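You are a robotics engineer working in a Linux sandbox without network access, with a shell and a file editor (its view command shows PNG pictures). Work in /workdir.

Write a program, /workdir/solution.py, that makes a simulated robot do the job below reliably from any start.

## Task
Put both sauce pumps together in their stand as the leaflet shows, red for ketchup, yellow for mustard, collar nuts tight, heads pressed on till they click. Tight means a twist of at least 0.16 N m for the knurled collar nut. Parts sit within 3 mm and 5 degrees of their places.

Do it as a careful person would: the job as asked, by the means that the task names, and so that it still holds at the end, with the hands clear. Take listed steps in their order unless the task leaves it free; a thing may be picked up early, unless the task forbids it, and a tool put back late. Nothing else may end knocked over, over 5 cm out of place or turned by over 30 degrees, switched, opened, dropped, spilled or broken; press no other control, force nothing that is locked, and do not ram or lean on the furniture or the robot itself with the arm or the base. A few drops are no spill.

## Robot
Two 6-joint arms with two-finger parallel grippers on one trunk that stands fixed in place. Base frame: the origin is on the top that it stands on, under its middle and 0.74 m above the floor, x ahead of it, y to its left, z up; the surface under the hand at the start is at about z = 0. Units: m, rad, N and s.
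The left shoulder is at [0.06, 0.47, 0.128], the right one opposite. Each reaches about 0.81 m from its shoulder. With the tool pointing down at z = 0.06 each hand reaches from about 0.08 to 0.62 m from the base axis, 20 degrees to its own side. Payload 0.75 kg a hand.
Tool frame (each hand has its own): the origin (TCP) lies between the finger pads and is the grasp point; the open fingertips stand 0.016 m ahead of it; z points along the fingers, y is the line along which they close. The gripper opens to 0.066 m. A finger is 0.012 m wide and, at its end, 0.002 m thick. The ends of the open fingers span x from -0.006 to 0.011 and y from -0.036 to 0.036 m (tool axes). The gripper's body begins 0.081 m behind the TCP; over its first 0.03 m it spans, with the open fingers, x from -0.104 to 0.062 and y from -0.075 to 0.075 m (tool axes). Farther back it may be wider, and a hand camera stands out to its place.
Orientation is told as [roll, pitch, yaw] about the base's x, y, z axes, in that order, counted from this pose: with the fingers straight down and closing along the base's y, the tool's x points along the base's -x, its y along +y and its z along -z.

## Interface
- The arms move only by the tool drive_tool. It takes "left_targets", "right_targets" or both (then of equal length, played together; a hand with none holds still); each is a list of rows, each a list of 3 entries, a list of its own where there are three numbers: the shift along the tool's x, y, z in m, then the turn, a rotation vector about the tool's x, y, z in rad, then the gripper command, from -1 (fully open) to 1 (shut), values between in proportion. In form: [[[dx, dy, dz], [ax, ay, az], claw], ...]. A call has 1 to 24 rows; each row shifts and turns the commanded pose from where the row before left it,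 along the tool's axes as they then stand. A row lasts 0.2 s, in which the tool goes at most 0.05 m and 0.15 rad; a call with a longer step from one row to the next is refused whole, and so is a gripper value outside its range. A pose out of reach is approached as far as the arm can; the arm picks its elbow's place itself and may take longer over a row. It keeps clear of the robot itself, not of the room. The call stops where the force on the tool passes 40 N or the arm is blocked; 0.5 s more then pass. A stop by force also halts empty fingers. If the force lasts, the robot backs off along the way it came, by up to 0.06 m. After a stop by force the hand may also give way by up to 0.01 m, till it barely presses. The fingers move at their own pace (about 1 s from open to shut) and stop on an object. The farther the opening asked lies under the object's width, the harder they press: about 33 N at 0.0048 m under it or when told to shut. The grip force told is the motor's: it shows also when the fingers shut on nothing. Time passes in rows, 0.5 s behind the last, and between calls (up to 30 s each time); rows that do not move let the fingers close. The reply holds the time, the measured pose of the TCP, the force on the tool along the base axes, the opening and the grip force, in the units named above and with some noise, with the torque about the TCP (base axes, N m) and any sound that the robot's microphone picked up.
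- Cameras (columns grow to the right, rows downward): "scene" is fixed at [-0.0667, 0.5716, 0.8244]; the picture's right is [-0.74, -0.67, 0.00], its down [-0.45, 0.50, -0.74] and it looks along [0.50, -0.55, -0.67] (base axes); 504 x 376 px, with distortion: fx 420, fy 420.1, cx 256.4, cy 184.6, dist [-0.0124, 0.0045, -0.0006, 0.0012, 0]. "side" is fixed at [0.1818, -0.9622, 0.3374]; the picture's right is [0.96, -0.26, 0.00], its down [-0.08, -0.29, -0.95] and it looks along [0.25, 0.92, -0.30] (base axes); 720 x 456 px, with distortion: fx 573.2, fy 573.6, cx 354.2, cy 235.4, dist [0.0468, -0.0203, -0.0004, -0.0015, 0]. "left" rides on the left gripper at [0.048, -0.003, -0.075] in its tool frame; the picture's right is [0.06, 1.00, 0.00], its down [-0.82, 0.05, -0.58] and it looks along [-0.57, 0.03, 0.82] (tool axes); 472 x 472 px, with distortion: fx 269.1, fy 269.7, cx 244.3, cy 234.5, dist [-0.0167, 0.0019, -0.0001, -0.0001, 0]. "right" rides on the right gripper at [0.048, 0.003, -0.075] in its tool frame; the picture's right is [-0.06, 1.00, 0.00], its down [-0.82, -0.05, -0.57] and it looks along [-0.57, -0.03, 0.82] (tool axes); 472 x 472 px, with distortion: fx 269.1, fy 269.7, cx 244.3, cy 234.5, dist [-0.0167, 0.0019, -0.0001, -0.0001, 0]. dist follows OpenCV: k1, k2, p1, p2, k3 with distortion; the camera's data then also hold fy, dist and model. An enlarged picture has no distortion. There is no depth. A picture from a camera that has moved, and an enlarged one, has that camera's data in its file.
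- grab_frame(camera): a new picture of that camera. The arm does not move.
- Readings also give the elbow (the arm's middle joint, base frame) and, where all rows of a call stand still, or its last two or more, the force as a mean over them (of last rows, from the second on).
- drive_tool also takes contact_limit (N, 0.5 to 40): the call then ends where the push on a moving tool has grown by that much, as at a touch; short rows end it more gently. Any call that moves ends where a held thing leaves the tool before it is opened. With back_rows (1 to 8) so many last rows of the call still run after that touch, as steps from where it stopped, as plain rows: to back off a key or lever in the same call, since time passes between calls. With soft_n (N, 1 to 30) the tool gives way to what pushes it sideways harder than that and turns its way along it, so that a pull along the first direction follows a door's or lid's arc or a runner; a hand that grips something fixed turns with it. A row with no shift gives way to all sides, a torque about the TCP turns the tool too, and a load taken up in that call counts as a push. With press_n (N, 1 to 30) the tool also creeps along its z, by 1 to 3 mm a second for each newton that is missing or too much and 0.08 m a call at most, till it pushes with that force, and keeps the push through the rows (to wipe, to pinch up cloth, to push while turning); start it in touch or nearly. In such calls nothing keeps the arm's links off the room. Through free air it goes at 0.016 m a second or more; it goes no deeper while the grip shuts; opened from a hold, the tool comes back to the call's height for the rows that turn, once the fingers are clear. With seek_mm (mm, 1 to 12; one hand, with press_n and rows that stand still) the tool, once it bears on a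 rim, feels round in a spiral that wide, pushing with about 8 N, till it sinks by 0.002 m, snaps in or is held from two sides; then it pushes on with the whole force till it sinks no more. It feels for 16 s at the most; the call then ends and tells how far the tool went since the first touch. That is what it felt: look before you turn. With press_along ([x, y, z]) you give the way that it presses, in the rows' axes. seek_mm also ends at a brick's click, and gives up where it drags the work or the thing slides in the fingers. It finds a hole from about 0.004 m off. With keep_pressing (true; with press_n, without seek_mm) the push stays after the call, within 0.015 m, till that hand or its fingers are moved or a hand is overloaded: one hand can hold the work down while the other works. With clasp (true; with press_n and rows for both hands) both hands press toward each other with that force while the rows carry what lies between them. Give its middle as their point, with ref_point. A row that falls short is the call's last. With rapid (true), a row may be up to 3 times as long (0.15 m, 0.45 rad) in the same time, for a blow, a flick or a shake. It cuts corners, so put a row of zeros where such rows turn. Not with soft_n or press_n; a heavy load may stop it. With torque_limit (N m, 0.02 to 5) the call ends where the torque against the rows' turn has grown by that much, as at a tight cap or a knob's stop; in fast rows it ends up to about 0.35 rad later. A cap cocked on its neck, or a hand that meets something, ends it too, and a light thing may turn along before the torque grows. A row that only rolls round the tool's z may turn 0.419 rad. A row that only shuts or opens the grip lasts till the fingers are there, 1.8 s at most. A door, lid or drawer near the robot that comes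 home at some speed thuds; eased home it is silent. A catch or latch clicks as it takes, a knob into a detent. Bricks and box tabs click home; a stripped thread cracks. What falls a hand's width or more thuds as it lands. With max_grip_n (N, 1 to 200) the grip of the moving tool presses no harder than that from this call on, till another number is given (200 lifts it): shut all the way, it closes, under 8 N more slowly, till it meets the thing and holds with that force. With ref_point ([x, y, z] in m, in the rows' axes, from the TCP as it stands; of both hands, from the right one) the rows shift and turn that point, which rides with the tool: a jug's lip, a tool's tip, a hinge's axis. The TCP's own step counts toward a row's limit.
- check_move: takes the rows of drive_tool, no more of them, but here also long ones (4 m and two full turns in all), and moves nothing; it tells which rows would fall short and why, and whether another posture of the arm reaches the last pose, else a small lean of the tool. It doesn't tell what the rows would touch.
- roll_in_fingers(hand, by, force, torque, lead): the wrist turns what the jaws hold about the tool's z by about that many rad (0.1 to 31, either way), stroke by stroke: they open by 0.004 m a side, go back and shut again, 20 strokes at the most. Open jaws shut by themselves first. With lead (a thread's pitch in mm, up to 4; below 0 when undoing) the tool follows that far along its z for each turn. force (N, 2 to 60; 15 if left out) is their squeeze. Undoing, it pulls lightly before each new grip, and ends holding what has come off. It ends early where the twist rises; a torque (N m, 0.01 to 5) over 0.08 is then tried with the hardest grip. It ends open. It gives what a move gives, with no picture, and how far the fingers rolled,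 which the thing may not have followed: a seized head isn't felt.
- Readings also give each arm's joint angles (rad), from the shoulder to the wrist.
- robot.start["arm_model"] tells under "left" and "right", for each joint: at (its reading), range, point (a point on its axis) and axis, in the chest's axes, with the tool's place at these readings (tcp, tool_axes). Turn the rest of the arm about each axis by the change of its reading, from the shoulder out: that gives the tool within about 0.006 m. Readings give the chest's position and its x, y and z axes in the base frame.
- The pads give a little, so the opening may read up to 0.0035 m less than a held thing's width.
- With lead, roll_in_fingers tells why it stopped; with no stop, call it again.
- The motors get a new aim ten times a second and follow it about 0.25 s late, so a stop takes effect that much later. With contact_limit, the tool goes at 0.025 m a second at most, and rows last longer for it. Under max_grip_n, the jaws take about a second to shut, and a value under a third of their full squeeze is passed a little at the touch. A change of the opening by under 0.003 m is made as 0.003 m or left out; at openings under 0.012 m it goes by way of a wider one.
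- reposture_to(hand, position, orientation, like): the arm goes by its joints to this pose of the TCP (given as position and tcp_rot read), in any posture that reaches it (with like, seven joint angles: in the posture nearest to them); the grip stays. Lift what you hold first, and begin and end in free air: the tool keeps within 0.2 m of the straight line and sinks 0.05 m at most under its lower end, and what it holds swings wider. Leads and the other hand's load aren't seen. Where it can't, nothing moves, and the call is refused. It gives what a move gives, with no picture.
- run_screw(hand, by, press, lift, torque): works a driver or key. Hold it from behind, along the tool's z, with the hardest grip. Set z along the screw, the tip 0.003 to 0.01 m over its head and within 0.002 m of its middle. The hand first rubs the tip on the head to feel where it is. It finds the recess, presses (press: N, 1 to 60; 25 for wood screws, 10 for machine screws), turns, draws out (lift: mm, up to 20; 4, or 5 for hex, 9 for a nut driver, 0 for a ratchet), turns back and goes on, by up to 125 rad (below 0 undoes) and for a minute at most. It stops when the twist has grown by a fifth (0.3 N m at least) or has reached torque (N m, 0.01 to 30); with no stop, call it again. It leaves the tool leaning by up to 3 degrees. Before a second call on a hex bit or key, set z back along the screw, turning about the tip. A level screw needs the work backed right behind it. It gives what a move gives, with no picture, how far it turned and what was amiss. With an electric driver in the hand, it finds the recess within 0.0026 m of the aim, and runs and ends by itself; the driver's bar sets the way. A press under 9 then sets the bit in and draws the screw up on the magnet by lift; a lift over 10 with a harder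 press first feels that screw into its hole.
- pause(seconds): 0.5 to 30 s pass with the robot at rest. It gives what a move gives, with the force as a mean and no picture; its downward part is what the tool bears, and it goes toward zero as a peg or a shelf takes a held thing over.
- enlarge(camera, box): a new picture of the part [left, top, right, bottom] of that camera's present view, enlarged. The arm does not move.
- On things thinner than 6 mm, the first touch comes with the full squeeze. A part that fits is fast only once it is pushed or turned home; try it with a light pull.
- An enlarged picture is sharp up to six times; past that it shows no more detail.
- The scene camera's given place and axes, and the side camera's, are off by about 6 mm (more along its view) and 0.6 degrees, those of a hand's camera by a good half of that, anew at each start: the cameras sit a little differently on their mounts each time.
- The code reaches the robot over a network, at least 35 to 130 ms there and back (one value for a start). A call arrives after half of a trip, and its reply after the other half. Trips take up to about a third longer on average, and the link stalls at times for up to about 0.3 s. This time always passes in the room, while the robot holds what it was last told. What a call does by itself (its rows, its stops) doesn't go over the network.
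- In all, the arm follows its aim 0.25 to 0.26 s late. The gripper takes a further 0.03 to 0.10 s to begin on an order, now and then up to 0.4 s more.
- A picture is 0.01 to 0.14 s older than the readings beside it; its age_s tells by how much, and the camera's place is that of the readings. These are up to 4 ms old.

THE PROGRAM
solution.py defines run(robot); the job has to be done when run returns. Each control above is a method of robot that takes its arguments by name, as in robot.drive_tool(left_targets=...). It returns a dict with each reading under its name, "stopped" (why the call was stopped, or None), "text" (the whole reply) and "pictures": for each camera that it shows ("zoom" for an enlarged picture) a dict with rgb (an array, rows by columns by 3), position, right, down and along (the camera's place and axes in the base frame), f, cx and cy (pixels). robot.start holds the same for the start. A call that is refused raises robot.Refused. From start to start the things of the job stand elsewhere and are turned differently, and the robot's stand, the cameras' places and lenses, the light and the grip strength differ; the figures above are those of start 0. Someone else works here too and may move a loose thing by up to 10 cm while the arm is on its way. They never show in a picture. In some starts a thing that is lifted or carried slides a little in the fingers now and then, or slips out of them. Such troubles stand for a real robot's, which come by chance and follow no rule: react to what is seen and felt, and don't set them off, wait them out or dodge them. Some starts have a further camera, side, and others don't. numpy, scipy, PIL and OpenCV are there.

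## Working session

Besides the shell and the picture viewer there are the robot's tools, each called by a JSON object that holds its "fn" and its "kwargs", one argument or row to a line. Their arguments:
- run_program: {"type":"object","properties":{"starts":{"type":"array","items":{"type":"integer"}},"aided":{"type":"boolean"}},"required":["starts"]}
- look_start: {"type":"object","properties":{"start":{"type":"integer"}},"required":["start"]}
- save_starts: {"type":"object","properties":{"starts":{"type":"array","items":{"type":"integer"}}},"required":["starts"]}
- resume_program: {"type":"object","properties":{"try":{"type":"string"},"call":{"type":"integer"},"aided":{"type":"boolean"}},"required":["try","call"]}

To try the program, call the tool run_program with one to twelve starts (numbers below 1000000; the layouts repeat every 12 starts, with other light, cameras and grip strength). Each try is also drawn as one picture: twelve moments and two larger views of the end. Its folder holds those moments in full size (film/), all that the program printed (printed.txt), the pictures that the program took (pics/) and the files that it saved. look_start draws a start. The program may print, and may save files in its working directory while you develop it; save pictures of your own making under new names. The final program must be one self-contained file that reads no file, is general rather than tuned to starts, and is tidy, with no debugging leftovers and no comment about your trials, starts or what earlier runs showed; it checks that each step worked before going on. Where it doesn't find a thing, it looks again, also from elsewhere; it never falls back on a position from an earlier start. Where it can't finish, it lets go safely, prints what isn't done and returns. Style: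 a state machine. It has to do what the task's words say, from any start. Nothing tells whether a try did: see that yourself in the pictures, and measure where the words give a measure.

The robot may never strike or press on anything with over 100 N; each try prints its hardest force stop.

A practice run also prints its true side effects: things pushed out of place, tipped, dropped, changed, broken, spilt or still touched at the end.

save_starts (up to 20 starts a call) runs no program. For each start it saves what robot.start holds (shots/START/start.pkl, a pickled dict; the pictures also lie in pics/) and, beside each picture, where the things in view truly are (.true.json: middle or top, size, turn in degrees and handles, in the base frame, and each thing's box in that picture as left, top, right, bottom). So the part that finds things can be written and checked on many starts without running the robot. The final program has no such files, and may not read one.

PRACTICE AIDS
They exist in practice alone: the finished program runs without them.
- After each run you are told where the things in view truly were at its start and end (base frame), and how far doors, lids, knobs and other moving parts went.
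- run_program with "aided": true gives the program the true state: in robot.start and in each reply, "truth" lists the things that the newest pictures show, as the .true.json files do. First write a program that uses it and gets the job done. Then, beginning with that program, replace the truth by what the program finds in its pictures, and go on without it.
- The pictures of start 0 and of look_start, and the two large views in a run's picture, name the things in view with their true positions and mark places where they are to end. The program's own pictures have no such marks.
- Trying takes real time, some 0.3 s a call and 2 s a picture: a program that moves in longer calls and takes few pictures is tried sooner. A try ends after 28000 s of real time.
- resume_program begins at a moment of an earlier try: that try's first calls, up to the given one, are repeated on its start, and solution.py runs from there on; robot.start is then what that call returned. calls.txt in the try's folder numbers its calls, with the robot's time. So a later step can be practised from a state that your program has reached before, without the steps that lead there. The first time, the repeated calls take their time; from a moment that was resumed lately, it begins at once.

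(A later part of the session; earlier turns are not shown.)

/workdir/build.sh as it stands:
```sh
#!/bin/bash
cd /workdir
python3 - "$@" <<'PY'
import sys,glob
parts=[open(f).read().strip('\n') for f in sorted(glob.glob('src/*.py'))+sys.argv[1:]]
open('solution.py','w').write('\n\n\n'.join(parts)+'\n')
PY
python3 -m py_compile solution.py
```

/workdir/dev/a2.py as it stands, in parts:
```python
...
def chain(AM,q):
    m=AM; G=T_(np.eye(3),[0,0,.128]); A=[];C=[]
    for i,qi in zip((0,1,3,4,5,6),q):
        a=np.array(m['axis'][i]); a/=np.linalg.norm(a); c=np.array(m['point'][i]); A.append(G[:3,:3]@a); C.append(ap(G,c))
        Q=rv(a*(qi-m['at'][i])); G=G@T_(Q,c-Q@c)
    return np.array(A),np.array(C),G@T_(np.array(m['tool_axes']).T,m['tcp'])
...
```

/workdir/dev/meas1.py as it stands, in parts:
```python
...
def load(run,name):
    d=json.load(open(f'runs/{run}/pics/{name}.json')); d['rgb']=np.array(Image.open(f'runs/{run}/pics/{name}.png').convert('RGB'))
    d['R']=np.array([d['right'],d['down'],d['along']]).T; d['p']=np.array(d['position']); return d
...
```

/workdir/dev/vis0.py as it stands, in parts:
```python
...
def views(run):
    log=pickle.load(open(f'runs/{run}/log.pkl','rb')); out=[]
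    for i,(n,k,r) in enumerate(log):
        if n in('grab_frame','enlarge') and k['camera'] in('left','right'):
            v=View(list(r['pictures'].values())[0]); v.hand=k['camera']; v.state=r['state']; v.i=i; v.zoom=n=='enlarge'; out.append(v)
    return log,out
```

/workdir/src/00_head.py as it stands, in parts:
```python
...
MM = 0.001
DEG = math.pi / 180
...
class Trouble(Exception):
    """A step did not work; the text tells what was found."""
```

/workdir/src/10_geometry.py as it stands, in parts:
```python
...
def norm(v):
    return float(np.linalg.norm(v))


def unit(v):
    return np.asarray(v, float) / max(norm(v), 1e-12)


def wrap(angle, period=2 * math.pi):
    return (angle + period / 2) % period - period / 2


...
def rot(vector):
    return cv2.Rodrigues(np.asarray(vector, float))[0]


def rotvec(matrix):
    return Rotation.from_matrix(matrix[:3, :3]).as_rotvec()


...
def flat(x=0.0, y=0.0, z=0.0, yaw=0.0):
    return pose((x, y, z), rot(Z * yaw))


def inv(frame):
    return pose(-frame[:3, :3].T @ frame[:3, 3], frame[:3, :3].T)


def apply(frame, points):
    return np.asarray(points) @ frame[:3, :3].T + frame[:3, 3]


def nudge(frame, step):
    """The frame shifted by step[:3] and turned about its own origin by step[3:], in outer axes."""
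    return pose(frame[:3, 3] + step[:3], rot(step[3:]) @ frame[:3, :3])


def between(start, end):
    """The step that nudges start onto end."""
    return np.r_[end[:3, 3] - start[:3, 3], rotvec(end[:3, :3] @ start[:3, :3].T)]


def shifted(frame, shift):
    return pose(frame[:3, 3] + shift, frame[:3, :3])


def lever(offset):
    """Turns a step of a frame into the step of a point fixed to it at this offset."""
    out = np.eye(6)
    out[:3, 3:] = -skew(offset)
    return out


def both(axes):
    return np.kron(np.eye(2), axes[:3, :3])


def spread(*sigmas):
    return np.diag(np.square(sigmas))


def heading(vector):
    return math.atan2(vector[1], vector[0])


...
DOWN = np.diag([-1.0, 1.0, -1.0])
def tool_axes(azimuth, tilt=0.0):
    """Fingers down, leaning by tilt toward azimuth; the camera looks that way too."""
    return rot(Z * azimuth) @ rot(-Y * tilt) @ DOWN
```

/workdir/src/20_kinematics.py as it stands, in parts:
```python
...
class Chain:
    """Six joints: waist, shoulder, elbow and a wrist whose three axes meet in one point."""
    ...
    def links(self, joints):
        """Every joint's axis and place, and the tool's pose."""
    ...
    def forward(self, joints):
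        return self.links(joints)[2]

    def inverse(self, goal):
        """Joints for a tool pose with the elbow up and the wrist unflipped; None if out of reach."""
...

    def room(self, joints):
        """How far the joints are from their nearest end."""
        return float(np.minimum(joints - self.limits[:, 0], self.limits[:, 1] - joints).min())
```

View /workdir/v/a.png

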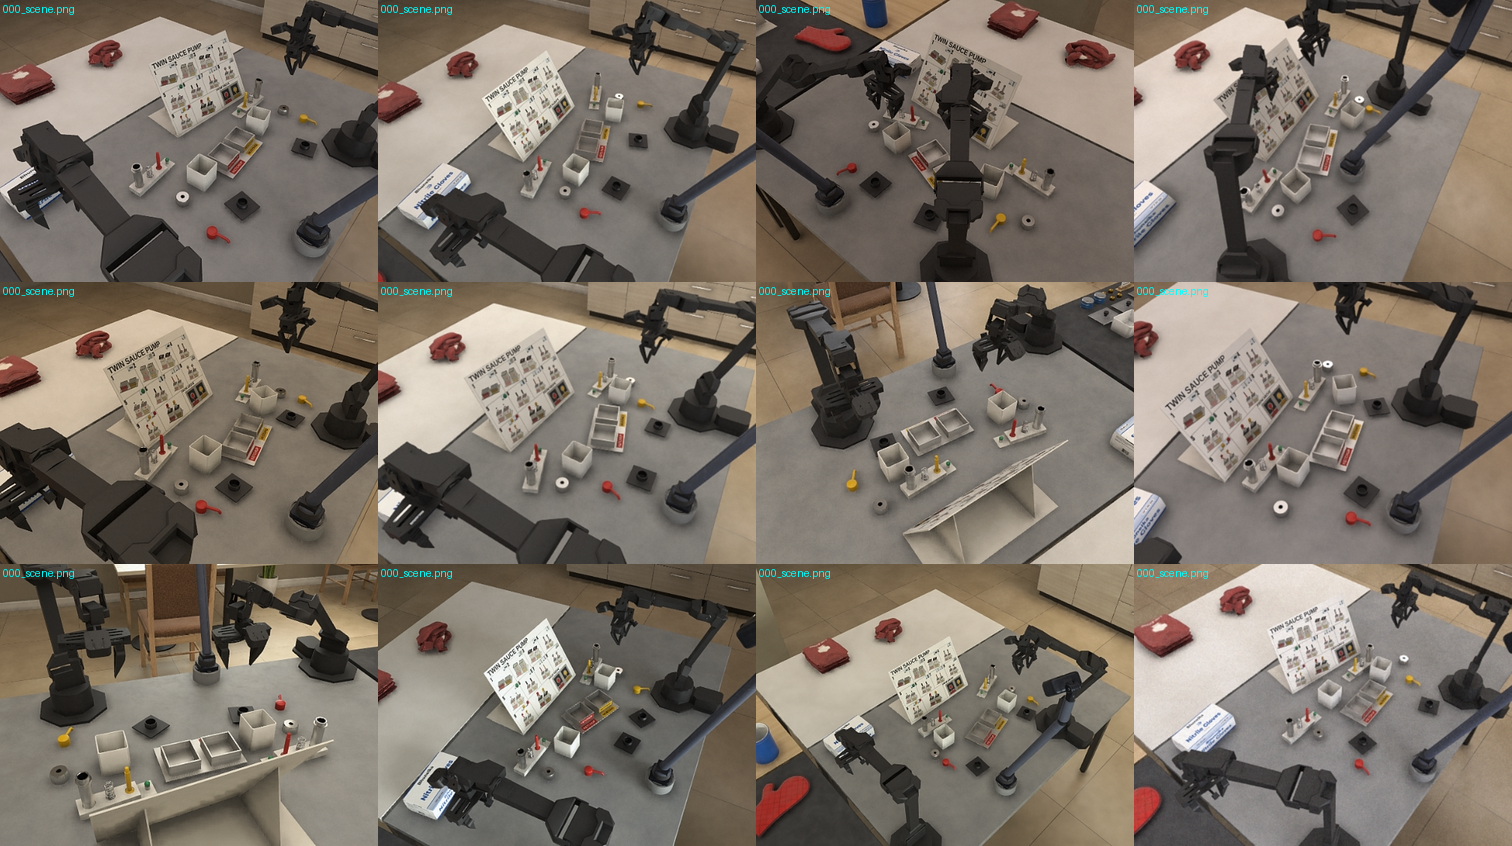

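```bash
cd /workdir && cat dev/meas5.py | head -70; python3 - <<'E'
import pickle,numpy as np
s=pickle.load(open('shots/0/start.pkl','rb'))
print(s.keys()); print(s['arm_model']['right']); print({k:v for k,v in s['pictures']['right'].items() if k!='rgb'})
E
```

```text
from vis0 import *
data,AM=pickle.load(open('dev/K.pkl','rb'))
def chain(h,q):
    m=AM[h]; G=T_(np.eye(3),[0,0,.128]); A=[];C=[]
    for i in (0,1,3,4,5,6):
        a=np.array(m['axis'][i]); c=np.array(m['point'][i]); A.append(G[:3,:3]@a); C.append(ap(G,c))
        Q=rv(a*(q[i]-m['at'][i])); G=G@T_(Q,c-Q@c)
    return np.array(A),np.array(C),G@T_(np.array(m['tool_axes']).T,m['tcp'])
def design(h,q,T0,mode):
    A,C,tool=chain(h,q); p=T0[:3,3]; J=np.r_[np.cross(A,p-C).T,A.T]
    R=tool[:3,:3]; M=np.zeros((6,6)); M[:3,:3]=R; M[3:,3:]=R
    hand=tool[:3,3]-.11*R[:,2]
    ms=[(.8,(C[1]+C[2])/2,1),(.7,(C[2]+C[4])/2,2),(.9,hand,5)]
    tau=np.array([sum(A[i]@np.cross(c-C[i],[0,0,-9.81*m]) for m,c,k in ms if k>=i) for i in range(6)])
    cols=[J,M]; pr=[np.full(6,.05),np.r_[[.003]*3,[.006]*3]]
    if mode>=1: cols.append(J[:,1:5]*tau[1:5]); pr.append(np.full(4,.03))
    if mode>=2: cols.append(J[:,1:5]*np.tanh(tau[1:5]/.03)); pr.append(np.full(4,.01))
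    if mode>=3: B=np.zeros((6,6)); B[:3,:3]=np.eye(3); B[:,3:]=np.r_[np.cross(np.eye(3),p-C[1]).T,np.eye(3)]; cols.append(B); pr.append(np.r_[[.003]*3,[.01]*3])
    return np.concatenate(cols,1),np.concatenate(pr),tau
for h in data:
  for mode in (0,1,2,3):
    Hs=0;gs=0;rows=[]
    for j,q,T0,T,cov,F,r in data[h]:
        e=np.r_[T[:3,3]-T0[:3,3],vr(T[:3,:3]@T0[:3,:3].T)]; X,pr,tau=design(h,q,T0,mode)
        W=np.linalg.inv(cov*16+np.diag([.0005**2]*3+[.002**2]*3)); Hs=Hs+X.T@W@X; gs=gs+X.T@W@e; rows.append((j,X,e,tau,q,np.sqrt(np.diag(cov))*4))
    x=np.linalg.solve(Hs+np.diag(pr**-2.),gs); res=np.array([e-X@x for j,X,e,tau,q,sd in rows])
    u=np.r_[[1000]*3,[57.3]*3]
    np.set_printoptions(precision=2)
    print(h,mode,'rms',res.std(0)*u,'\n  off',x[:6]*57.3,'mount',x[6:12]*u,'rest',x[12:]*57.3)
    if mode==2:
        np.set_printoptions(precision=1)
        for (j,X,e,tau,q,sd),r in zip(rows,res): print('  ',j,e*u,r*u,'sd',(sd*u)[[0,3]],tau[1:5])
dict_keys(['stopped', 'text', 't', 'left_position', 'left_tcp_rot', 'left_force', 'left_moment', 'left_grip_width', 'left_grip_force', 'left_joint angles', 'left_elbow', 'right_position', 'right_tcp_rot', 'right_force', 'right_moment', 'right_grip_width', 'right_grip_force', 'right_joint angles', 'right_elbow', 'chest position', 'chest axes', 'pictures', 'arm_model'])
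{'at': [0.23492, -0.27471, 0.0, 1.72212, -0.00227, 1.70885, 0.23353], 'range': [[-3.05433, 3.05433], [-1.81514, 1.22173], [0.0, 0.0], [0.03491, 3.10669], [-3.05433, 3.05433], [-1.8326, 2.19911], [-3.05433, 3.05433]], 'point': [[0.06, -0.47, -0.048], [0.06, -0.47, 0.0], [0.06, -0.47, 0.0], [0.0366, -0.4756, 0.3049], [0.2296, -0.4294, 0.3295], [0.3262, -0.4063, 0.3419], [0.3247, -0.4069, 0.2371]], 'axis': [[0.0, 0.0, 1.0], [-0.2327, 0.9725, 0.0], [0.0, 0.0, 0.0], [-0.2327, 0.9725, 0.0], [0.9652, 0.2309, 0.123], [-0.2324, 0.9726, -0.0023], [-0.0138, -0.0057, -0.9999]], 'slides': [False, False, False, False, False, False, False], 'tcp': [0.3235, -0.4074, 0.1421], 'tool_axes': [[-0.9999, -0.0002, 0.013], [-0.0003, 1.0, -0.0057], [-0.013, -0.0057, -0.9999]]}
{'position': array([ 0.2767, -0.4048,  0.3464]), 'right': array([ 0.0611,  0.9981, -0.0067]), 'down': array([ 0.8245, -0.0467,  0.564 ]), 'along': array([ 0.5626, -0.04  , -0.8257]), 'f': 269.1, 'cx': 244.3, 'cy': 234.5, 'fy': 269.7, 'dist': array([-0.0167,  0.0019, -0.0001, -0.0001,  0.    ]), 'model': 'radial', 'age_s': 0.045}
```

```bash
cd /workdir && cat > src/30_shapes.py <<'E'
# ---------------------------------------------------------------- the parts' shapes (given in mm)

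def steps(low, high, pitch):
    return np.linspace(low, high, max(2, int(math.ceil((high - low) / pitch)) + 1))


def grid(*ranges):
    return np.array(list(itertools.product(*ranges)), float)


def circle(count):
    angles = np.arange(count) * 2 * math.pi / count
    return np.c_[np.cos(angles), np.sin(angles), np.zeros(count)]


class Shape:
    """Edges to match in pictures, and solids that hide things and must not be touched."""

    def __init__(self):
        self.points, self.tangents, self.cloud = np.zeros((3, 0, 3))
        self.tubes, self.balls, self.boxes, self.drums = [], [], [], []

    def curve(self, points, tangents):
        self.points = np.r_[self.points, np.asarray(points) * MM]
        self.tangents = np.r_[self.tangents, np.broadcast_to(tangents, np.shape(points))]

    def line(self, start, end, count):
        way = np.subtract(end, start)
        self.curve(start + (np.arange(count)[:, None] + 0.5) / count * way, unit(way))

    def rectangle(self, xs, ys, z, pitch, corner=0.0):
        for y in ys:
            self.line((xs[0] + corner, y, z), (xs[1] - corner, y, z), round((xs[1] - xs[0]) / pitch))
        for x in xs:
            self.line((x, ys[0] + corner, z), (x, ys[1] - corner, z), round((ys[1] - ys[0]) / pitch))

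    def square(self, half, z, pitch, corner=0.0):
        self.rectangle((-half, half), (-half, half), z, pitch, corner)

    def ring(self, radius, z, count):
        self.curve(circle(count) * radius + Z * z, np.cross(Z, circle(count)))

    def tube(self, start, end, radius, count):
        self.tubes.append((np.multiply(start, MM), np.multiply(end, MM), radius * MM, count))

    def box(self, xs, ys, zs):
        self.boxes.append(np.sort([xs, ys, zs]).T * MM)
        xs, ys, zs = (steps(low, high, 8 * MM) for low, high in self.boxes[-1].T)
        self.cloud = np.r_[self.cloud, grid(xs, ys, zs[-1:]), grid(xs[[0, -1]], ys[[0, -1]], zs[:-1])]

    def drum(self, radius, low, high):
        self.drums.append(np.multiply((radius, low, high), MM))
        rings = [circle(8 + int(radius / 1.5)) * radius + Z * z for z in steps(low, high, 10)]
        self.cloud = np.r_[self.cloud, np.concatenate(rings + [[Z * high]]) * MM]

    def bounds(self):
        """Boxes round all the solids."""
        return np.array(self.boxes + [[(-r, -r, low), (r, r, high)] for r, low, high in self.drums])

    def edges(self, eye):
        """Points and tangents of all edges, with the outlines of round parts as seen from eye."""
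        points, tangents = [self.points], [self.tangents]
        for start, end, radius, count in self.tubes:
            axis = unit(end - start)
            sight = eye - start - axis * ((eye - start) @ axis)
            near = min(radius / norm(sight), 0.999)
            side = np.cross(axis, unit(sight)) * math.sqrt(1 - near * near)
            middle = start + (np.arange(count)[:, None] + 0.5) / count * (end - start) + radius * near * unit(sight)
            points += [middle + radius * side, middle - radius * side]
            tangents.append(np.tile(axis, (2 * count, 1)))
        for centre, radius, count in self.balls:
            sight, near = unit(eye - centre), radius / norm(eye - centre)
            across = unit(np.cross(sight, (0.6, 0.8, 0)))
            spokes = circle(count)[:, :2] @ [across, np.cross(sight, across)]
            points.append(centre + radius * (near * sight + math.sqrt(1 - near * near) * spokes))
            tangents.append(np.cross(sight, spokes))
        return np.concatenate(points), np.concatenate(tangents)

    def hides(self, points, eye, skin=0.4 * MM):
        """Which of the points lie behind a solid, seen from eye."""
        ray = eye - points
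        ray = np.where(abs(ray) < 1e-9, 1e-9, ray)
        hidden = np.zeros(len(points), bool)
        for low, high in self.boxes:
            a, b = (low + skin - points) / ray, (high - skin - points) / ray
            hidden |= np.maximum(np.minimum(a, b).max(1), 0) < np.minimum(np.maximum(a, b).min(1), 1)
        for radius, low, high in self.drums:
            square, mixed = (ray[:, :2] ** 2).sum(1), (ray[:, :2] * points[:, :2]).sum(1)
            root = np.sqrt(np.maximum(mixed ** 2 - square * ((points[:, :2] ** 2).sum(1) - (radius - skin) ** 2), 0))
            a, b = (low + skin - points[:, 2]) / ray[:, 2], (high - skin - points[:, 2]) / ray[:, 2]
            enter = np.maximum.reduce([(-mixed - root) / square, np.minimum(a, b), 0 * a])
            leave = np.minimum.reduce([(-mixed + root) / square, np.maximum(a, b), 1 + 0 * a])
            hidden |= enter < leave
        return hidden


BAY_X = {"red": -56.1, "yellow": 56.1}
BAY_Y, BAY_FLOOR = 9.4, 8.5


def stand_shape():
    shape = Shape()
    shape.rectangle((-112, 112), (-65.5, 65.5), BAY_FLOOR, 7)
    shape.box((-112, 112), (-65.5, 65.5), (0, BAY_FLOOR))
    for x in BAY_X.values():
        for half in (38.5, 42.3):
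            shape.rectangle((x - half, x + half), (BAY_Y - half, BAY_Y + half), 41, 7)
        shape.rectangle((x - 36.8, x + 36.8), (-61.1, -39.7), BAY_FLOOR, 5)
        front = BAY_Y - 42.3
        shape.line((x - 37.1, front, 12.8), (x + 37.1, front, 12.8), 12)
        for side in (-1, 1):
            shape.line((x + side * 37.1, front, 12.8), (x + side * 37.1, front, 40.2), 5)
            shape.box((x + side * 38.5, x + side * 42.3), (BAY_Y - 42.3, BAY_Y + 42.3), (0, 41))
            shape.box((x - 42.3, x + 42.3), (BAY_Y + side * 38.5, BAY_Y + side * 42.3), (0, 41))
    return shape


def rack_shape():
    shape = Shape()
    shape.rectangle((-91.7, 50.4), (-24, 24), 19.5, 4)
    shape.line((90.4, -24, 5), (90.4, 24, 5), 12)
    for y in (-24, 24):
        shape.line((50.4, y, 5), (90.4, y, 5), 10)
        shape.line((-91.7, y, 0), (90.4, y, 0), 24)
    shape.box((-91.7, 50.4), (-24, 24), (0, 19.5))
    shape.box((50.4, 90.4), (-24, 24), (0, 5))
    return shape


def jar_shape():
    shape = Shape()
    shape.square(37.5, 79.5, 4, corner=6)
    shape.square(34.5, 79.5, 4, corner=6)
    shape.square(37.5, 0.5, 5, corner=6)
    for x, y in grid((-32.5, 32.5), (-32.5, 32.5)):
        shape.tube((x, y, 4), (x, y, 76), 5, 12)
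    for side in (-1, 1):
        shape.box((side * 34.5, side * 37.5), (-34, 34), (0, 80))
        shape.box((-34, 34), (side * 34.5, side * 37.5), (0, 80))
    shape.box((-35.5, 35.5), (-35.5, 35.5), (0, 76))
    return shape


def lid_shape():
    shape = Shape()
    shape.square(40, 10.6, 3.5)
    shape.ring(17.1, 27, 30)
    shape.ring(15.3, 27, 30)
    shape.tube((0, 0, 13), (0, 0, 25), 18, 4)
    shape.box((-40, 40), (-40, 40), (7, 10.6))
    shape.drum(17.5, 0, 27)
    return shape


def barrel_shape():
    shape = Shape()
    shape.tube((0, 0, 3), (0, 0, 88), 14, 24)
    shape.ring(14, 0.5, 24)
    shape.ring(17.5, 93, 30)
    shape.ring(14, 104, 30)
    shape.ring(11.9, 104, 30)
    shape.ring(10.8, 103, 30)
    shape.drum(14, 0, 103)
    shape.drum(17.5, 90, 93)
    return shape


def ball_shape():
    shape = Shape()
    shape.balls.append((Z * 7 * MM, 7 * MM, 36))
    shape.drum(6, 0, 13)
    return shape


def spring_shape():
    shape = Shape()
    shape.tube((0, 0, 2), (0, 0, 54), 9.75, 20)
    shape.ring(9.75, 55, 30)
    shape.drum(9.75, 0, 56)
    return shape


def piston_shape():
    shape = Shape()
    shape.tube((0, 0, 18), (0, 0, 73), 5.8, 24)
    shape.tube((0, 0, 76), (0, 0, 86), 4.7, 5)
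    shape.ring(3.8, 88, 16)
    shape.ring(10.4, 15, 32)
    shape.drum(10.4, 0, 15)
    shape.drum(5.8, 15, 74.5)
    shape.drum(4.7, 74.5, 87)
    return shape


def nut_shape():
    shape = Shape()
    shape.ring(20, 26, 48)
    shape.ring(6.6, 26, 36)
    shape.tube((0, 0, 3), (0, 0, 20), 23, 4)
    shape.drum(23, 0, 22)
    shape.drum(20, 22, 26)
    return shape


def head_shape():
    shape = Shape()
    shape.ring(15.3, 23.3, 36)
    shape.ring(15.8, 0.5, 36)
    shape.tube((0, 0, 2), (0, 0, 22), 15.8, 6)
    shape.tube((0, -19, 16.2), (0, -52, 16.2), 3.6, 18)
    shape.drum(15.6, 0, 23.3)
    shape.box((-3, 3), (-59, -16), (13.2, 19.2))
    return shape


SHAPES = {"stand": stand_shape(), "rack": rack_shape(), "jar": jar_shape(), "lid": lid_shape(),
          "barrel": barrel_shape(), "ball": ball_shape(), "spring": spring_shape(),
          "piston": piston_shape(), "nut": nut_shape(), "head": head_shape()}

FINGER_TIP = 16 * MM
FINGER_SLABS = [((8, 16), (-5, 9.5), 5.5), ((0, 8), (-8, 11), 9), ((-14, 0), (-13, 14), 15),
                ((-34, -14), (-22, 20), 26), ((-81, -34), (-34, 27), 28)]
HAND_BOXES = [((-31, 31), (-81, 81), (-116, -76)), ((34, 70), (-24, 24), (-104, -66)),
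              ((-126, -31), (-31, 31), (-151, -80)), ((-45, 45), (-45, 45), (-235, -110))]


def finger_shape(opening):
    """Both fingers in the tool's frame."""
    shape, half = Shape(), opening / MM / 2
    for side in (-1, 1):
        inner, outer = np.array([-2.18, side * half, 16]), np.array([7.76, side * (half + 1.83), 16])
        shape.line(inner, (7.76, side * half, 16), 10)
        shape.line(inner, inner + np.array([-0.359, side * 0.1, -1]) * 45, 24)
        shape.line(outer, outer + np.array([0.205, side * 0.42, -1]) * 26, 16)
    return shape


def hand_boxes(opening):
    """Boxes round the fingers, the gripper's body and its cameras, in the tool's frame."""
    half = opening / MM / 2
    fingers = [(xs, (side * half, side * (half + thick)), zs) for zs, xs, thick in FINGER_SLABS for side in (-1, 1)]
    return np.sort(fingers + HAND_BOXES).transpose(0, 2, 1) * MM
E
cat > src/40_atlas.py <<'E'
# ---------------------------------------------------------------- the map

class Atlas:
    """One Kalman filter over the errors of every pose and of both arms."""

    def __init__(self):
        self.cov, self.members = np.zeros((0, 0)), []

    def enrol(self, member, cov):
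        size = len(self.cov)
        self.cov = np.pad(self.cov, (0, len(cov)))
        self.cov[size:, size:] = cov
        self.members.append(member)
        return slice(size, size + len(cov))

    def fade(self, at, keep, fresh):
        """Scales these errors by keep and adds new ones."""
        self.cov[at] *= keep
        self.cov[:, at] *= keep
        self.cov[at, at] += fresh

    def doubt(self, slope):
        return slope @ self.cov @ slope.T

    def correct(self, slope, information, pull):
        """Takes in a measurement of slope @ errors, given in information form."""
        shared = self.cov @ slope.T
        gain = shared @ np.linalg.inv(np.eye(len(slope)) + information @ slope @ shared)
        self.cov -= gain @ information @ shared.T
        self.cov = (self.cov + self.cov.T) / 2
        step = gain @ pull
        for member in self.members:
            member.absorb(step[member.at])


class Body:
    """A pose that hangs on a parent: another body, an arm, or the table (None)."""

    def __init__(self, atlas, parent, local, cov):
        self.atlas, self.parent, self.local = atlas, parent, local
        self.at = atlas.enrol(self, cov)

    def absorb(self, step):
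        self.local = nudge(self.local, step)

    @property
    def pose(self):
        return self.parent.pose @ self.local if self.parent else self.local

    def slope(self):
        """How the pose in the room depends on the atlas's errors."""
        if self.parent:
            base = self.parent.pose
            slope = lever(base[:3, :3] @ self.local[:3, 3]) @ self.parent.slope()
        else:
            base, slope = np.eye(4), np.zeros((6, len(self.atlas.cov)))
        slope[:, self.at] += both(base)
        return slope

    def seen_from(self, other):
        """The pose in the other's frame, and its slope."""
        here, there = self.pose, other.pose
        return inv(there) @ here, both(there).T @ (self.slope() - lever(here[:3, 3] - there[:3, 3]) @ other.slope())

    def settle(self, parent, local, cov):
        """Starts afresh on a new parent."""
        self.parent, self.local = parent, local
        self.atlas.fade(self.at, 0.0, cov)

    def loosen(self, cov):
        self.atlas.fade(self.at, 1.0, cov)


class Thing(Body):
    """A part, a rack or the stand; its origin is the middle of its foot."""

    def __init__(self, atlas, kind, name, parent, local, cov):
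        super().__init__(atlas, parent, local, cov)
        self.kind, self.name, self.shape = kind, name, SHAPES[kind]

    def lineage(self):
        """What it rests in, from the lowest up, and itself."""
        return (self.parent.lineage() if isinstance(self.parent, Thing) else []) + [self]


def on_table(shift, turn):
    return spread(shift, shift, 0.2 * MM, 0.1 * DEG, 0.1 * DEG, turn)


def loose(shift, turn):
    return spread(shift, shift, shift, turn, turn, turn)
E
cat > src/50_vision.py <<'E'
# ---------------------------------------------------------------- fitting shapes to pictures

BINS = 8


def picture_pose(picture):
    axes = np.transpose([picture["right"], picture["down"], picture["along"]])
    return pose(picture["position"], Rotation.from_matrix(axes).as_matrix())


def direction_bin(vectors):
    return np.round(np.arctan2(vectors[..., 1], vectors[..., 0]) * BINS / math.pi).astype(int) % BINS


class Lens:
    """A pinhole camera's picture plane."""

    def __init__(self, picture):
        self.focal, self.centre = picture["f"], np.array([picture["cx"], picture["cy"]])
        self.size = np.array(np.shape(picture["rgb"])[1::-1])

    def project(self, points):
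        return points[..., :2] / np.maximum(points[..., 2:], 1e-3) * self.focal + self.centre

    def shows(self, points, border=3):
        spots = self.project(points)
        return (points[..., 2] > 0.02) & (spots > border).all(-1) & (spots < self.size - 1 - border).all(-1)

    def rays(self, spots):
        spots = (np.asarray(spots, float) - self.centre) / self.focal
        return np.concatenate([spots, np.ones_like(spots[..., :1])], -1)

    def trace(self, frame, points, tangents):
        """For edge points of a thing at frame: spots, normals, and the spots' slopes for a step of the frame."""
        placed = apply(frame, points)
        depth = np.maximum(placed[:, 2:], 1e-3)
        by_shift = np.zeros((len(points), 2, 3))
        by_shift[:, 0, 0] = by_shift[:, 1, 1] = 1
        by_shift[:, :, 2] = -placed[:, :2] / depth
        by_shift *= (self.focal / depth)[:, None]
        by_turn = np.cross((placed - frame[:3, 3])[:, None], by_shift)
        along = np.einsum("nij,nj->ni", by_shift, tangents @ frame[:3, :3].T)
        normals = along[:, ::-1] * (-1, 1) / (np.linalg.norm(along, axis=1, keepdims=True) + 1e-9)
        return self.project(placed), normals, np.concatenate([by_shift, by_turn], 2)


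class View(Lens):
    """An undistorted picture with its gradients and, per direction, the distance to the nearest edge."""

    def __init__(self, picture):
        super().__init__(picture)
        self.rgb = np.asarray(picture["rgb"], np.float32)
        smooth = cv2.GaussianBlur(self.rgb, (0, 0), 0.9)
        level = cv2.GaussianBlur(self.rgb.mean(2), (0, 0), 5)[..., None] + 30
        self.gx, self.gy = (cv2.Sobel(smooth, cv2.CV_32F, *order, scale=1 / 8) / level for order in ((1, 0), (0, 1)))
        xx, xy, yy = ((a * b).sum(2) for a, b in ((self.gx, self.gx), (self.gx, self.gy), (self.gy, self.gy)))
        self.faint = max(0.014, 2.5 * float(np.percentile(np.sqrt(xx + yy), 30)))
        scale = 100 * math.sqrt(3) / self.faint
        scaled = [np.clip(g * scale, -32000, 32000).astype(np.int16) for g in (self.gx, self.gy)]
        edges = cv2.Canny(*scaled, 100, 180, L2gradient=True) > 0
        turn = np.arctan2(2 * xy, xx - yy) / 2 * BINS / math.pi
        self.distance = np.stack([
            cv2.distanceTransform((~edges | (abs(wrap(turn - k, BINS)) > 0.95)).astype(np.uint8), cv2.DIST_L2, 3)
            for k in range(BINS)])

    def nearness(self, spots, bins, reach):
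        """1 on an edge of the right direction, falling to 0 beyond reach pixels."""
        x, y = (np.clip(np.rint(spots[..., i]).astype(np.intp), 0, self.size[i] - 1) for i in (0, 1))
        return np.exp(-0.5 * np.square(np.minimum(self.distance[bins, y, x] / reach, 9)))

    def crossings(self, spots, normals, reach):
        """How far along each normal the likeliest edge lies, and how clear it is (0 to 1)."""
        offsets = np.arange(-reach - 0.5, reach + 0.6, 0.5)
        places = (spots[:, None] + offsets[:, None] * normals[:, None]).astype(np.float32)
        gx, gy = (cv2.remap(g, places, None, cv2.INTER_LINEAR) for g in (self.gx, self.gy))
        nx, ny = normals[:, None, :1], normals[:, None, 1:]
        profile = np.linalg.norm(gx * nx + gy * ny, axis=2) - np.linalg.norm(gx * ny - gy * nx, axis=2)
        middle = profile[:, 1:-1]
        peaks = (middle >= profile[:, :-2]) & (middle > profile[:, 2:]) & (middle > self.faint)
        merit = peaks * np.sqrt(np.clip(middle, 0, 8 * self.faint)) * np.exp(-0.5 * (offsets[1:-1] / (0.6 * reach)) ** 2)
        rows, best = np.arange(len(spots)), merit.argmax(1) + 1
        before, peak, after = (profile[rows, best + k] for k in (-1, 0, 1))
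        found = merit.max(1) > 0
        offset = offsets[best] + 0.25 * (before - after) / np.minimum(before - 2 * peak + after, -1e-9)
        return np.where(found, offset, 0), found * np.clip(peak / (2.5 * self.faint), 0, 1)


class Fit:
    """The step, likely under cov, that lays a thing's visible edges best onto a view's edges."""

    SCATTER = 1.2
    FLOOR = spread(0.1 * MM, 0.1 * MM, 0.4 * MM, 0.15 * DEG, 0.15 * DEG, 0.1 * DEG)

    def __init__(self, view, frame, cov, points, tangents):
        self.view, self.frame, self.points, self.tangents = view, frame, points, tangents
        self.cov = cov + self.FLOOR
        self.prior = np.linalg.inv(self.cov)
        _, self.quality, self.step, information, pull = max(map(self.refine, self.search()), key=lambda fit: fit[0])
        soften = np.linalg.inv(np.eye(6) + information @ self.FLOOR)
        self.information, self.pull = soften @ information, soften @ pull
        self.surprise = math.sqrt(self.step @ self.prior @ self.step)

    def search(self):
        """A few different good steps, found by annealing a cloud of guesses."""
        thin = slice(None, None, 1 + len(self.points) // 160)
        spots, normals, slopes = self.view.trace(self.frame, self.points[thin], self.tangents[thin])
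        across, bins = np.einsum("ni,nij->nj", normals, slopes), direction_bin(normals)
        stiffness = across.T @ across / len(across)
        reach = max(1.5, 0.4 * math.sqrt(np.trace(stiffness @ self.cov)))
        random = np.random.default_rng(0)
        guesses = random.standard_normal((2000 if reach > 3 else 500, 6)) @ np.linalg.cholesky(self.cov).T * 1.3
        guesses[0] = 0
        while True:
            moved = spots + (guesses @ slopes.reshape(-1, 6).T).reshape(len(guesses), -1, 2)
            merit = self.view.nearness(moved, bins, reach).mean(1) - 0.004 * ((guesses @ self.prior) * guesses).sum(1)
            ranked = guesses[np.argsort(-merit)[:300]]
            last, reach = reach < 1.3, max(1.2, 0.7 * reach)
            kept = self.distinct(ranked, stiffness, 1.5 if last else 0.7 * reach, 3 if last else 24)
            if last:
                return kept
            jitter = np.linalg.cholesky(np.linalg.inv(2 * self.prior + 3 * stiffness / reach ** 2))
            guesses = np.r_[kept, np.repeat(kept, 30, 0) + random.standard_normal((30 * len(kept), 6)) @ jitter.T]

    @staticmethod
    def distinct(ranked, stiffness, apart, count):
        kept = []
        while len(ranked) and len(kept) < count:
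            kept.append(ranked[0])
            gaps = ranked - ranked[0]
            ranked = ranked[((gaps @ stiffness) * gaps).sum(1) > apart ** 2]
        return np.array(kept)

    def refine(self, step):
        """Robust least squares from this step: merit, quality, step, information and pull."""
        for reach in (4, 3, 3, 2, 2, 2):
            spots, normals, slopes = self.view.trace(nudge(self.frame, step), self.points, self.tangents)
            across = np.einsum("ni,nij->nj", normals, slopes)
            offsets, clear = self.view.crossings(spots, normals, reach)
            weights = clear / (1 + (offsets / (0.4 * reach)) ** 2) / self.SCATTER ** 2
            information = across.T @ (across * weights[:, None])
            pull = across.T @ (weights * (offsets + across @ step))
            step = np.linalg.solve(information + self.prior, pull)
        quality = float(np.mean(np.minimum(2 * clear, 1) * np.exp(-0.5 * (offsets / 1.2) ** 2)))
        return quality - 0.004 * step @ self.prior @ step, quality, step, information, pull
E
```

```text
(no output)
```

```bash
cd /workdir && cat > src/60_arm.py <<'E'
# ---------------------------------------------------------------- one arm

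class Arm:
    """Moves one arm by its joints, against their friction, and knows where its tool truly is."""

    ERRORS = spread(*[2 * DEG] * 3, *[4 * DEG] * 3, *[0.004, 0.006, 0.02, 0.02], *[2 * MM] * 3, *[0.4 * DEG] * 3)
    STRAY = loose(0.7 * MM, 0.15 * DEG)
    MOUNT = spread(3.5 * MM, 3.5 * MM, 5.5 * MM, 0.5 * DEG, 0.5 * DEG, 0.5 * DEG)
    SLACK = np.array([0.005, 0.006, 0.008, 0.008, 0.009, 0.008])
    SLACK_BY_LOAD = 0.003
    COUNT = 0.0015
    OPEN = 66 * MM

    def __init__(self, robot, atlas, side):
        self.robot, self.atlas, self.side = robot, atlas, side
        start = robot.start
        self.chain = Chain(start["arm_model"][side], np.array(start["chest position"]))
        self.errors = np.zeros(22)
        self.at = atlas.enrol(self, np.pad(self.ERRORS, (0, 6)) + np.pad(self.STRAY, (16, 0)))
        self.joints = np.array(start[side + "_joint angles"])[self.chain.used]
        self.read(start)
        picture = start["pictures"][side]
        self.lens = Lens(picture)
        self.mount = inv(self.chain.forward(self.joints)) @ picture_pose(picture)
        self.camera = Body(atlas, self, self.mount, self.MOUNT)
        self.command, self.claw, self.held = self.joints.copy(), -1.0, None
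        self.lags = np.outer([-0.5, 0.5], self.slack())

    # Where the tool truly is.

    def read(self, reply):
        self.reply, self.opening = reply, reply[self.side + "_grip_width"]
        axes = Rotation.from_euler("xyz", reply[self.side + "_tcp_rot"]).as_matrix() @ DOWN
        self.place(np.array(reply[self.side + "_joint angles"])[self.chain.used], pose(reply[self.side + "_position"], axes))

    def place(self, near, reading):
        """Takes the joints next to near that give this reading of the tool's pose."""
        joints = near + np.linalg.lstsq(self.chain.slope(near), between(self.chain.forward(near), reading), 0.01)[0]
        way = norm(joints - self.joints)
        keep = math.exp(-way / 0.5) * (0.9 if way > self.COUNT else 1)
        self.atlas.fade(slice(self.at.stop - 6, self.at.stop), keep, self.STRAY * (1 - keep ** 2))
        self.errors[16:] *= keep
        self.joints = joints
        self.pose = self.tool_at(joints)

    def absorb(self, step):
        self.errors += step
        self.pose = self.tool_at(self.joints)

    def bend(self, joints):
        return self.errors[:6] + self.chain.loads(joints) * np.r_[0, self.errors[6:10], 0]

    def drift(self, frame):
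        return lever(frame[:3, 3] - self.chain.shoulder) @ self.errors[10:16] + self.errors[16:]

    def tool_at(self, joints):
        frame = self.chain.forward(joints + self.bend(joints))
        return nudge(frame, self.drift(frame))

    def joints_for(self, goal):
        """The joint readings that put the tool truly at goal; None where the arm can't work."""
        joints = self.chain.inverse(nudge(goal, -self.drift(goal)))
        if joints is None:
            return None
        joints = joints - self.bend(joints)
        return joints if self.chain.allows(joints) else None

    def slope(self):
        by_joint = self.chain.slope(self.joints + self.bend(self.joints))
        slope = np.zeros((6, len(self.atlas.cov)))
        slope[:, self.at] = np.c_[by_joint, (by_joint * self.chain.loads(self.joints))[:, 1:5],
                                  lever(self.pose[:3, 3] - self.chain.shoulder), np.eye(6)]
        return slope

    def picture(self, box=None):
        """A view of this part of the hand camera's picture."""
        box = [0, 0, *self.lens.size] if box is None else box
        picture = self.robot.enlarge(camera=self.side, box=[int(edge) for edge in box])["pictures"]["zoom"]
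        self.place(self.joints, picture_pose(picture) @ inv(self.mount))
        return View(picture)

    # Moving.  A joint trails its command by lags[0] when it rises and by lags[1] when it falls.

    def slack(self):
        return self.SLACK + self.SLACK_BY_LOAD * abs(self.chain.loads(self.joints))

    def call(self, rows, **options):
        for first in range(0, len(rows), 24):
            self.read(self.robot.drive_tool(**{self.side + "_targets": rows[first:first + 24]}, **options))
            if self.reply["stopped"]:
                self.anchor()
                raise Trouble(f"the {self.side} arm was stopped: {self.reply['stopped']}")

    def anchor(self):
        """After the robot has changed the command by itself: takes the command from the readings."""
        self.command = self.joints - self.lags.mean(0)

    def rows_to(self, command, pace):
        """Rows that take the command there along a line in the joints, easing in and out."""
        probes = [self.chain.forward(self.command + (command - self.command) * k / 8) for k in range(9)]
        hops = np.array([between(a, b) for a, b in zip(probes, probes[1:])])
        count = math.ceil(12 * max(np.linalg.norm(hops[:, :3], axis=1).max() / pace,
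                                   np.linalg.norm(hops[:, 3:], axis=1).max() / (3 * pace), 0.01))
        share = np.linspace(0, 1, count + 1)
        frames = [self.chain.forward(self.command + (command - self.command) * s) for s in share ** 2 * (3 - 2 * share)]
        self.command = command
        hops = [inv(a) @ b for a, b in zip(frames, frames[1:])]
        return [[hop[:3, 3].tolist(), rotvec(hop).tolist(), self.claw] for hop in hops]

    def still(self, count):
        return [[[0.0] * 3, [0.0] * 3, self.claw]] * count

    def drive(self, path, pace=0.02, learn=True):
        """Moves through these joint readings."""
        rows, before = [], self.joints
        for last, joints in zip([before] + path, path):
            way = np.sign(joints - last) * (abs(joints - last) > 0.55 * self.COUNT)
            command = np.where(way == 0, self.command, joints - np.where(way > 0, *self.lags))
            rows += self.rows_to(command, pace)
        self.call(rows + self.still(1))
        if learn:
            self.learn(way, self.joints - last, far=abs(self.joints - before).max() > 0.25)

    def learn(self, way, moved, far):
        lag, slack = self.joints - self.command, self.slack()
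        for j in np.flatnonzero(way):
            own = int(way[j] < 0)
            width = slack[j] if far else np.clip(self.lags[1, j] - self.lags[0, j], 0.5 * slack[j], 3 * slack[j])
            if moved[j] * way[j] < 0.5 * self.COUNT:
                self.lags[own, j] = lag[j] - way[j] * (0.15 * slack[j] + 0.5 * self.COUNT)
            else:
                self.lags[own, j] = lag[j]
                if far or abs(moved[j]) > 0.04:
                    self.lags[1 - own, j] = lag[j] + way[j] * width
        self.lags = np.array([np.minimum(self.lags[0], lag), np.maximum(self.lags[1], lag)])

    def line_to(self, goal, pitch=0.02):
        """Joint readings along the straight way to goal."""
        step = between(self.pose, goal)
        count = max(1, math.ceil(norm(step[:3]) / pitch), math.ceil(norm(step[3:]) / 0.2))
        path = [self.joints_for(nudge(self.pose, step * (k + 1) / count)) for k in range(count)]
        if any(joints is None for joints in path):
            raise Trouble(f"the {self.side} arm can't reach there")
        return path

    def move(self, goal, within=2 * MM, tries=5, point=(0, 0, 0)):
        """Goes straight to goal and corrects till this point of the tool is that near; gives the miss."""
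        for _ in range(tries):
            miss = norm(apply(goal, point) - apply(self.pose, point))
            if miss < within and norm(between(self.pose, goal)[3:]) < 10 * within:
                return miss
            self.drive(self.line_to(goal))
        return norm(apply(goal, point) - apply(self.pose, point))

    def open_to(self, opening):
        self.claw = float(np.clip(1 - 2 * opening / self.OPEN, -1, 1))
        self.call(self.still(3))

    def shut(self, force):
        self.claw = 1.0
        self.call(self.still(4), max_grip_n=force)
E
python3 - <<'E'
import re
p='/workdir/src/20_kinematics.py'
s=open(p).read()
s=s.replace('''    def room(self, joints):
        """How far the joints are from their nearest end."""
        return float(np.minimum(joints - self.limits[:, 0], self.limits[:, 1] - joints).min())''','''    def slope(self, joints):
        """The tool's step for each joint's turn."""
        axes, points, tool = self.links(joints)
        return np.r_[np.cross(axes, tool[:3, 3] - points).T, axes.T]

    def loads(self, joints):
        """About the torque (N m) that the arm's weight puts on each joint."""
        axes, points, tool = self.links(joints)
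        masses = [(0.8, (points[1] + points[2]) / 2, 2), (0.7, (points[2] + points[4]) / 2, 3),
                  (0.9, apply(tool, (0, 0, -0.11)), 6)]
        loads = np.zeros(6)
        for mass, centre, carriers in masses:
            arms = centre - points[:carriers]
            loads[:carriers] += 9.81 * mass * (axes[:carriers, 1] * arms[:, 0] - axes[:carriers, 0] * arms[:, 1])
        return loads

    def stretch(self, joints):
        """The wrist's distance from the shoulder, as a share of the most."""
        return norm(self.upper + rot(self.axes[2] * joints[2]) @ self.fore) / self.span

    def allows(self, joints):
        """Whether the joints are clear of their ends and neither elbow nor wrist is nearly straight."""
        inside = (joints > self.limits[:, 0] + 0.08).all() and (joints < self.limits[:, 1] - 0.08).all()
        return inside and self.stretch(joints) < 0.985 and joints[4] > 0.25''')
open(p,'w').write(s)
E
cat > src/70_cell.py <<'E'
# ---------------------------------------------------------------- looking at the things

class Eyes:
    """Corrects the atlas from the hand cameras' pictures."""

    SURE = 0.42

    def __init__(self, atlas, things):
        self.atlas, self.things = atlas, things

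    def visible(self, arm, thing, lens):
        """The thing's edge points and tangents that this lens of the arm's camera shows."""
        eye, frame = arm.camera.pose[:3, 3], thing.pose
        points, tangents = thing.shape.edges(apply(inv(frame), eye))
        placed = apply(frame, points)
        seen = lens.shows(apply(inv(arm.camera.pose), placed))
        fingers = Shape()
        fingers.boxes = hand_boxes(arm.opening)[:2 * len(FINGER_SLABS)]
        for shape, at in [(other.shape, other.pose) for other in self.things] + [(fingers, arm.pose)]:
            back = inv(at)
            seen[seen] = ~shape.hides(apply(back, placed[seen]), apply(back, eye))
        return points[seen], tangents[seen]

    def frame_box(self, arm, things):
        """The square part of the picture that holds these things, wherever they may be."""
        low, high = [], []
        for thing in things:
            points, tangents = self.visible(arm, thing, arm.lens)
            if len(points):
                frame, slope = thing.seen_from(arm.camera)
                spots, _, slopes = arm.lens.trace(frame, points, tangents)
                margin = 6 + 2.5 * np.sqrt(np.einsum("nij,jk,nik->ni", slopes, self.atlas.doubt(slope), slopes))
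                low.append((spots - margin).min(0))
                high.append((spots + margin).max(0))
        if not low:
            return None
        low, high = np.clip(np.min(low, 0), 0, None), np.minimum(np.max(high, 0), arm.lens.size)
        side = int(np.clip(max(high - low), arm.lens.size.min() / 4, arm.lens.size.min()))
        corner = np.clip((low + high - side) / 2, 0, arm.lens.size - side).astype(int)
        return [*corner, *(corner + side)]

    def fit(self, view, arm, thing):
        """The thing's fit to the view and the slope of its pose; None if too little of it shows."""
        points, tangents = self.visible(arm, thing, view)
        if len(points) < 14:
            return None, None
        frame, slope = thing.seen_from(arm.camera)
        return Fit(view, frame, self.atlas.doubt(slope), points, tangents), slope

    def check(self, view, arm, thing):
        """True, with the atlas corrected, if the thing is found; False if not; None if out of sight."""
        fit, slope = self.fit(view, arm, thing)
        if fit is None:
            return None
        if fit.quality < self.SURE:
            return False
        self.atlas.correct(slope, fit.information, fit.pull)
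        return True

    def look(self, arm, things, frame=None):
        """Checks the things in one picture, enlarged round those in frame."""
        view = arm.picture(self.frame_box(arm, frame or things))
        return {thing: self.check(view, arm, thing) for thing in things}

    def calibrate(self, arm, views):
        """Finds the camera's place on the hand from the open fingers, which stay dark in all these views."""
        brightest = np.max([view.rgb for view in views], 0)
        view = View({"rgb": brightest, "f": views[0].focal, "cx": views[0].centre[0], "cy": views[0].centre[1]})
        shape = finger_shape(arm.opening)
        frame, slope = Body.seen_from(arm, arm.camera)
        seen = view.shows(apply(frame, shape.points))
        fit = Fit(view, frame, self.atlas.doubt(slope), shape.points[seen], shape.tangents[seen])
        if fit.quality > self.SURE:
            self.atlas.correct(slope, fit.information, fit.pull)
        return fit.quality > self.SURE
E
cat > dev/dbg.py <<'E'
# ---- development hooks
import pickle, time, os
np.set_printoptions(precision=1, suppress=True, linewidth=200)
U6 = np.r_[[1000] * 3, [1 / DEG] * 3]
LOG = open('log.txt', 'w', buffering=1)
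def say(*a): print(*a, file=LOG)
class D: n = 0; ov = None; view = None; moves = []; calls = 0; robot = None; truth = {}; save = True
def flush():
    if D.ov is not None and D.save:
        os.makedirs('ov', exist_ok=True); cv2.imwrite('ov/%03d.jpg' % D.n, D.ov[..., ::-1], [1, 88])
    D.ov = None
_init = Fit.__init__
def _fit(self, view, frame, cov, points, tangents):
    t = time.time(); _init(self, view, frame, cov, points, tangents)
    if D.view is not view:
        flush(); D.n += 1; D.view = view; D.ov = cv2.resize(view.rgb.astype(np.uint8), None, fx=1.5, fy=1.5, interpolation=cv2.INTER_CUBIC)
    if D.ov is not None:
        for f, c, r in ((frame, (255, 0, 255), 4), (nudge(frame, self.step), (0, 255, 255) if self.quality > Eyes.SURE else (0, 0, 255), 7)):
            for u in view.project(apply(f, points)): cv2.circle(D.ov, tuple(int(v) for v in np.round(((u + .5) * 1.5 - .5) * 8)), r, c, -1, cv2.LINE_AA, 3)
    D.last = 'n%d q%.2f s%.1f step %s %.2fs' % (len(points), self.quality, self.surprise, self.step * U6, time.time() - t)
Fit.__init__ = _fit
_efit = Eyes.fit
def _efit2(self, view, arm, thing):
    r = _efit(self, view, arm, thing)
    say('  ov%03d c%d %s x%.1f %-13s' % (D.n, D.calls, arm.side[0], view.focal / 269, thing.name), D.last if r[0] else 'unseen')
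    return r
Eyes.fit = _efit2
class Spy:
    def __init__(s, r): s.r = r; s.start = r.start; s.Refused = r.Refused; s.note(r.start)
    def note(s, r):
        if r.get('truth'):
            t = r['truth']; D.truth = t['things'] if isinstance(t, dict) and 'things' in t else t
    def __getattr__(s, k):
        f = getattr(s.r, k)
        def g(**a):
            D.calls += 1; r = f(**a); s.note(r)
            if k not in ('enlarge', 'grab_frame'): D.moves.append((D.calls, k, a, {x: y for x, y in r.items() if x not in ('pictures', 'truth')}))
            return r
        return g
_drive = Arm.drive
DR = []
def _drive2(self, path, *a, **k):
    b = self.joints.copy(); l = self.lags.copy(); _drive(self, path, *a, **k)
    DR.append((D.calls, self.side, b, path, self.command.copy(), self.joints.copy(), l, self.chain.loads(self.joints)))
    say('    c%d %s drive %s miss %s lag %s xyz %s' % (D.calls, self.side[0], np.round((path[-1] - b) * 1e3).astype(int), np.round((self.joints - path[-1]) * 1e3).astype(int), np.round((self.joints - self.command) * 1e3).astype(int), between(self.tool_at(path[-1]), self.pose)[:3] * 1e3))
Arm.drive = _drive2
def finish():
    flush(); pickle.dump((D.moves, DR), open('moves.pkl', 'wb'))
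E
cat > dev/t1.py <<'E'
def run(robot):
    robot = Spy(robot)
    try: go(robot)
    finally: finish()
def go(robot):
    atlas = Atlas(); arms = {s: Arm(robot, atlas, s) for s in ('left', 'right')}
    things = []
    def add(kind, name, parent, local, cov): things.append(Thing(atlas, kind, name, parent, local, cov)); return things[-1]
    r = math.radians; c = on_table(2 * MM, 2 * DEG)
    stand = add('stand', 'stand', None, flat(.375, -.144, 0, r(-85)), c)
    add('jar', 'jar L', None, flat(.378, .032, 0, r(-84)), c); add('jar', 'jar R', None, flat(.391, -.323, 0, r(-77)), c)
    add('lid', 'lid L', None, flat(.213, .03, 0, r(-100)), c); add('lid', 'lid R', None, flat(.191, -.341, 0, r(-76)), c)
    add('nut', 'nut L', None, flat(.366, .139), c); add('nut', 'nut R', None, flat(.365, -.489), c)
    add('head', 'head L', None, flat(.2, .165, 0, r(-80)) @ flat(0, .0215), c)
    for n, f in (('L', flat(.508, .196, 0, r(-85))), ('R', flat(.502, -.486, 0, r(91)))):
        rack = add('rack', 'rack ' + n, None, f @ flat(.066), c)
        for k, x, z in (('barrel', -66, 5), ('spring', -16, 5), ('piston', 30, 5), ('ball', 74, 15)): add(k, k + ' ' + n, rack, flat(x * MM, 0, z * MM), loose(.5 * MM, 1 * DEG))
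    eyes = Eyes(atlas, things)
    for side, sg, poses in (('right', -1, [(.38, -.25, .28, 0, 0), (.33, -.1, .26, 40, 0), (.25, -.35, .28, 120, 0), (.4, -.4, .28, -20, 0), (.35, -.2, .2, 60, 20), (.25, -.5, .3, 0, 0)]), ('left', 1, [(.35, .15, .28, -40, 0), (.25, .1, .28, -100, 0), (.4, .25, .28, 0, 0), (.33, .0, .22, -60, 30), (.25, .5, .3, 0, 0)])):
        arm = arms[side]; views = []
        for x, y, z, az, t in poses:
            goal = pose((x, y, z), tool_axes(az * DEG, t * DEG)); q = arm.joints_for(goal)
            if q is None: say('no reach', x, y, z); continue
            arm.drive([q], pace=.04)
            v = arm.picture(); views.append(v)
            for th in things: eyes.check(v, arm, th)
            say('errors', arm.errors[:6] / DEG, arm.errors[6:10] * 1e3, arm.errors[10:16] * U6, arm.errors[16:] * U6, between(arm.mount, arm.camera.local) * U6)
            say('miss', arm.move(goal, .6 * MM, 6) * 1e3)
            for d in ((2, 0, 0), (0, -2, 0), (0, 0, -10), (-1, 1, 0)):
                goal = shifted(goal, np.array(d) * MM); say('miss', d, arm.move(goal, .6 * MM, 6) * 1e3)
        say('calib', eyes.calibrate(arm, views), D.last, between(arm.mount, arm.camera.local) * U6)
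    for th in things: say(th.name, th.pose[:3, 3] * 1e3, heading(th.pose[:3, 0]) / DEG)
E
./build.sh dev/dbg.py dev/t1.py && echo ok
```

```text
ok
```

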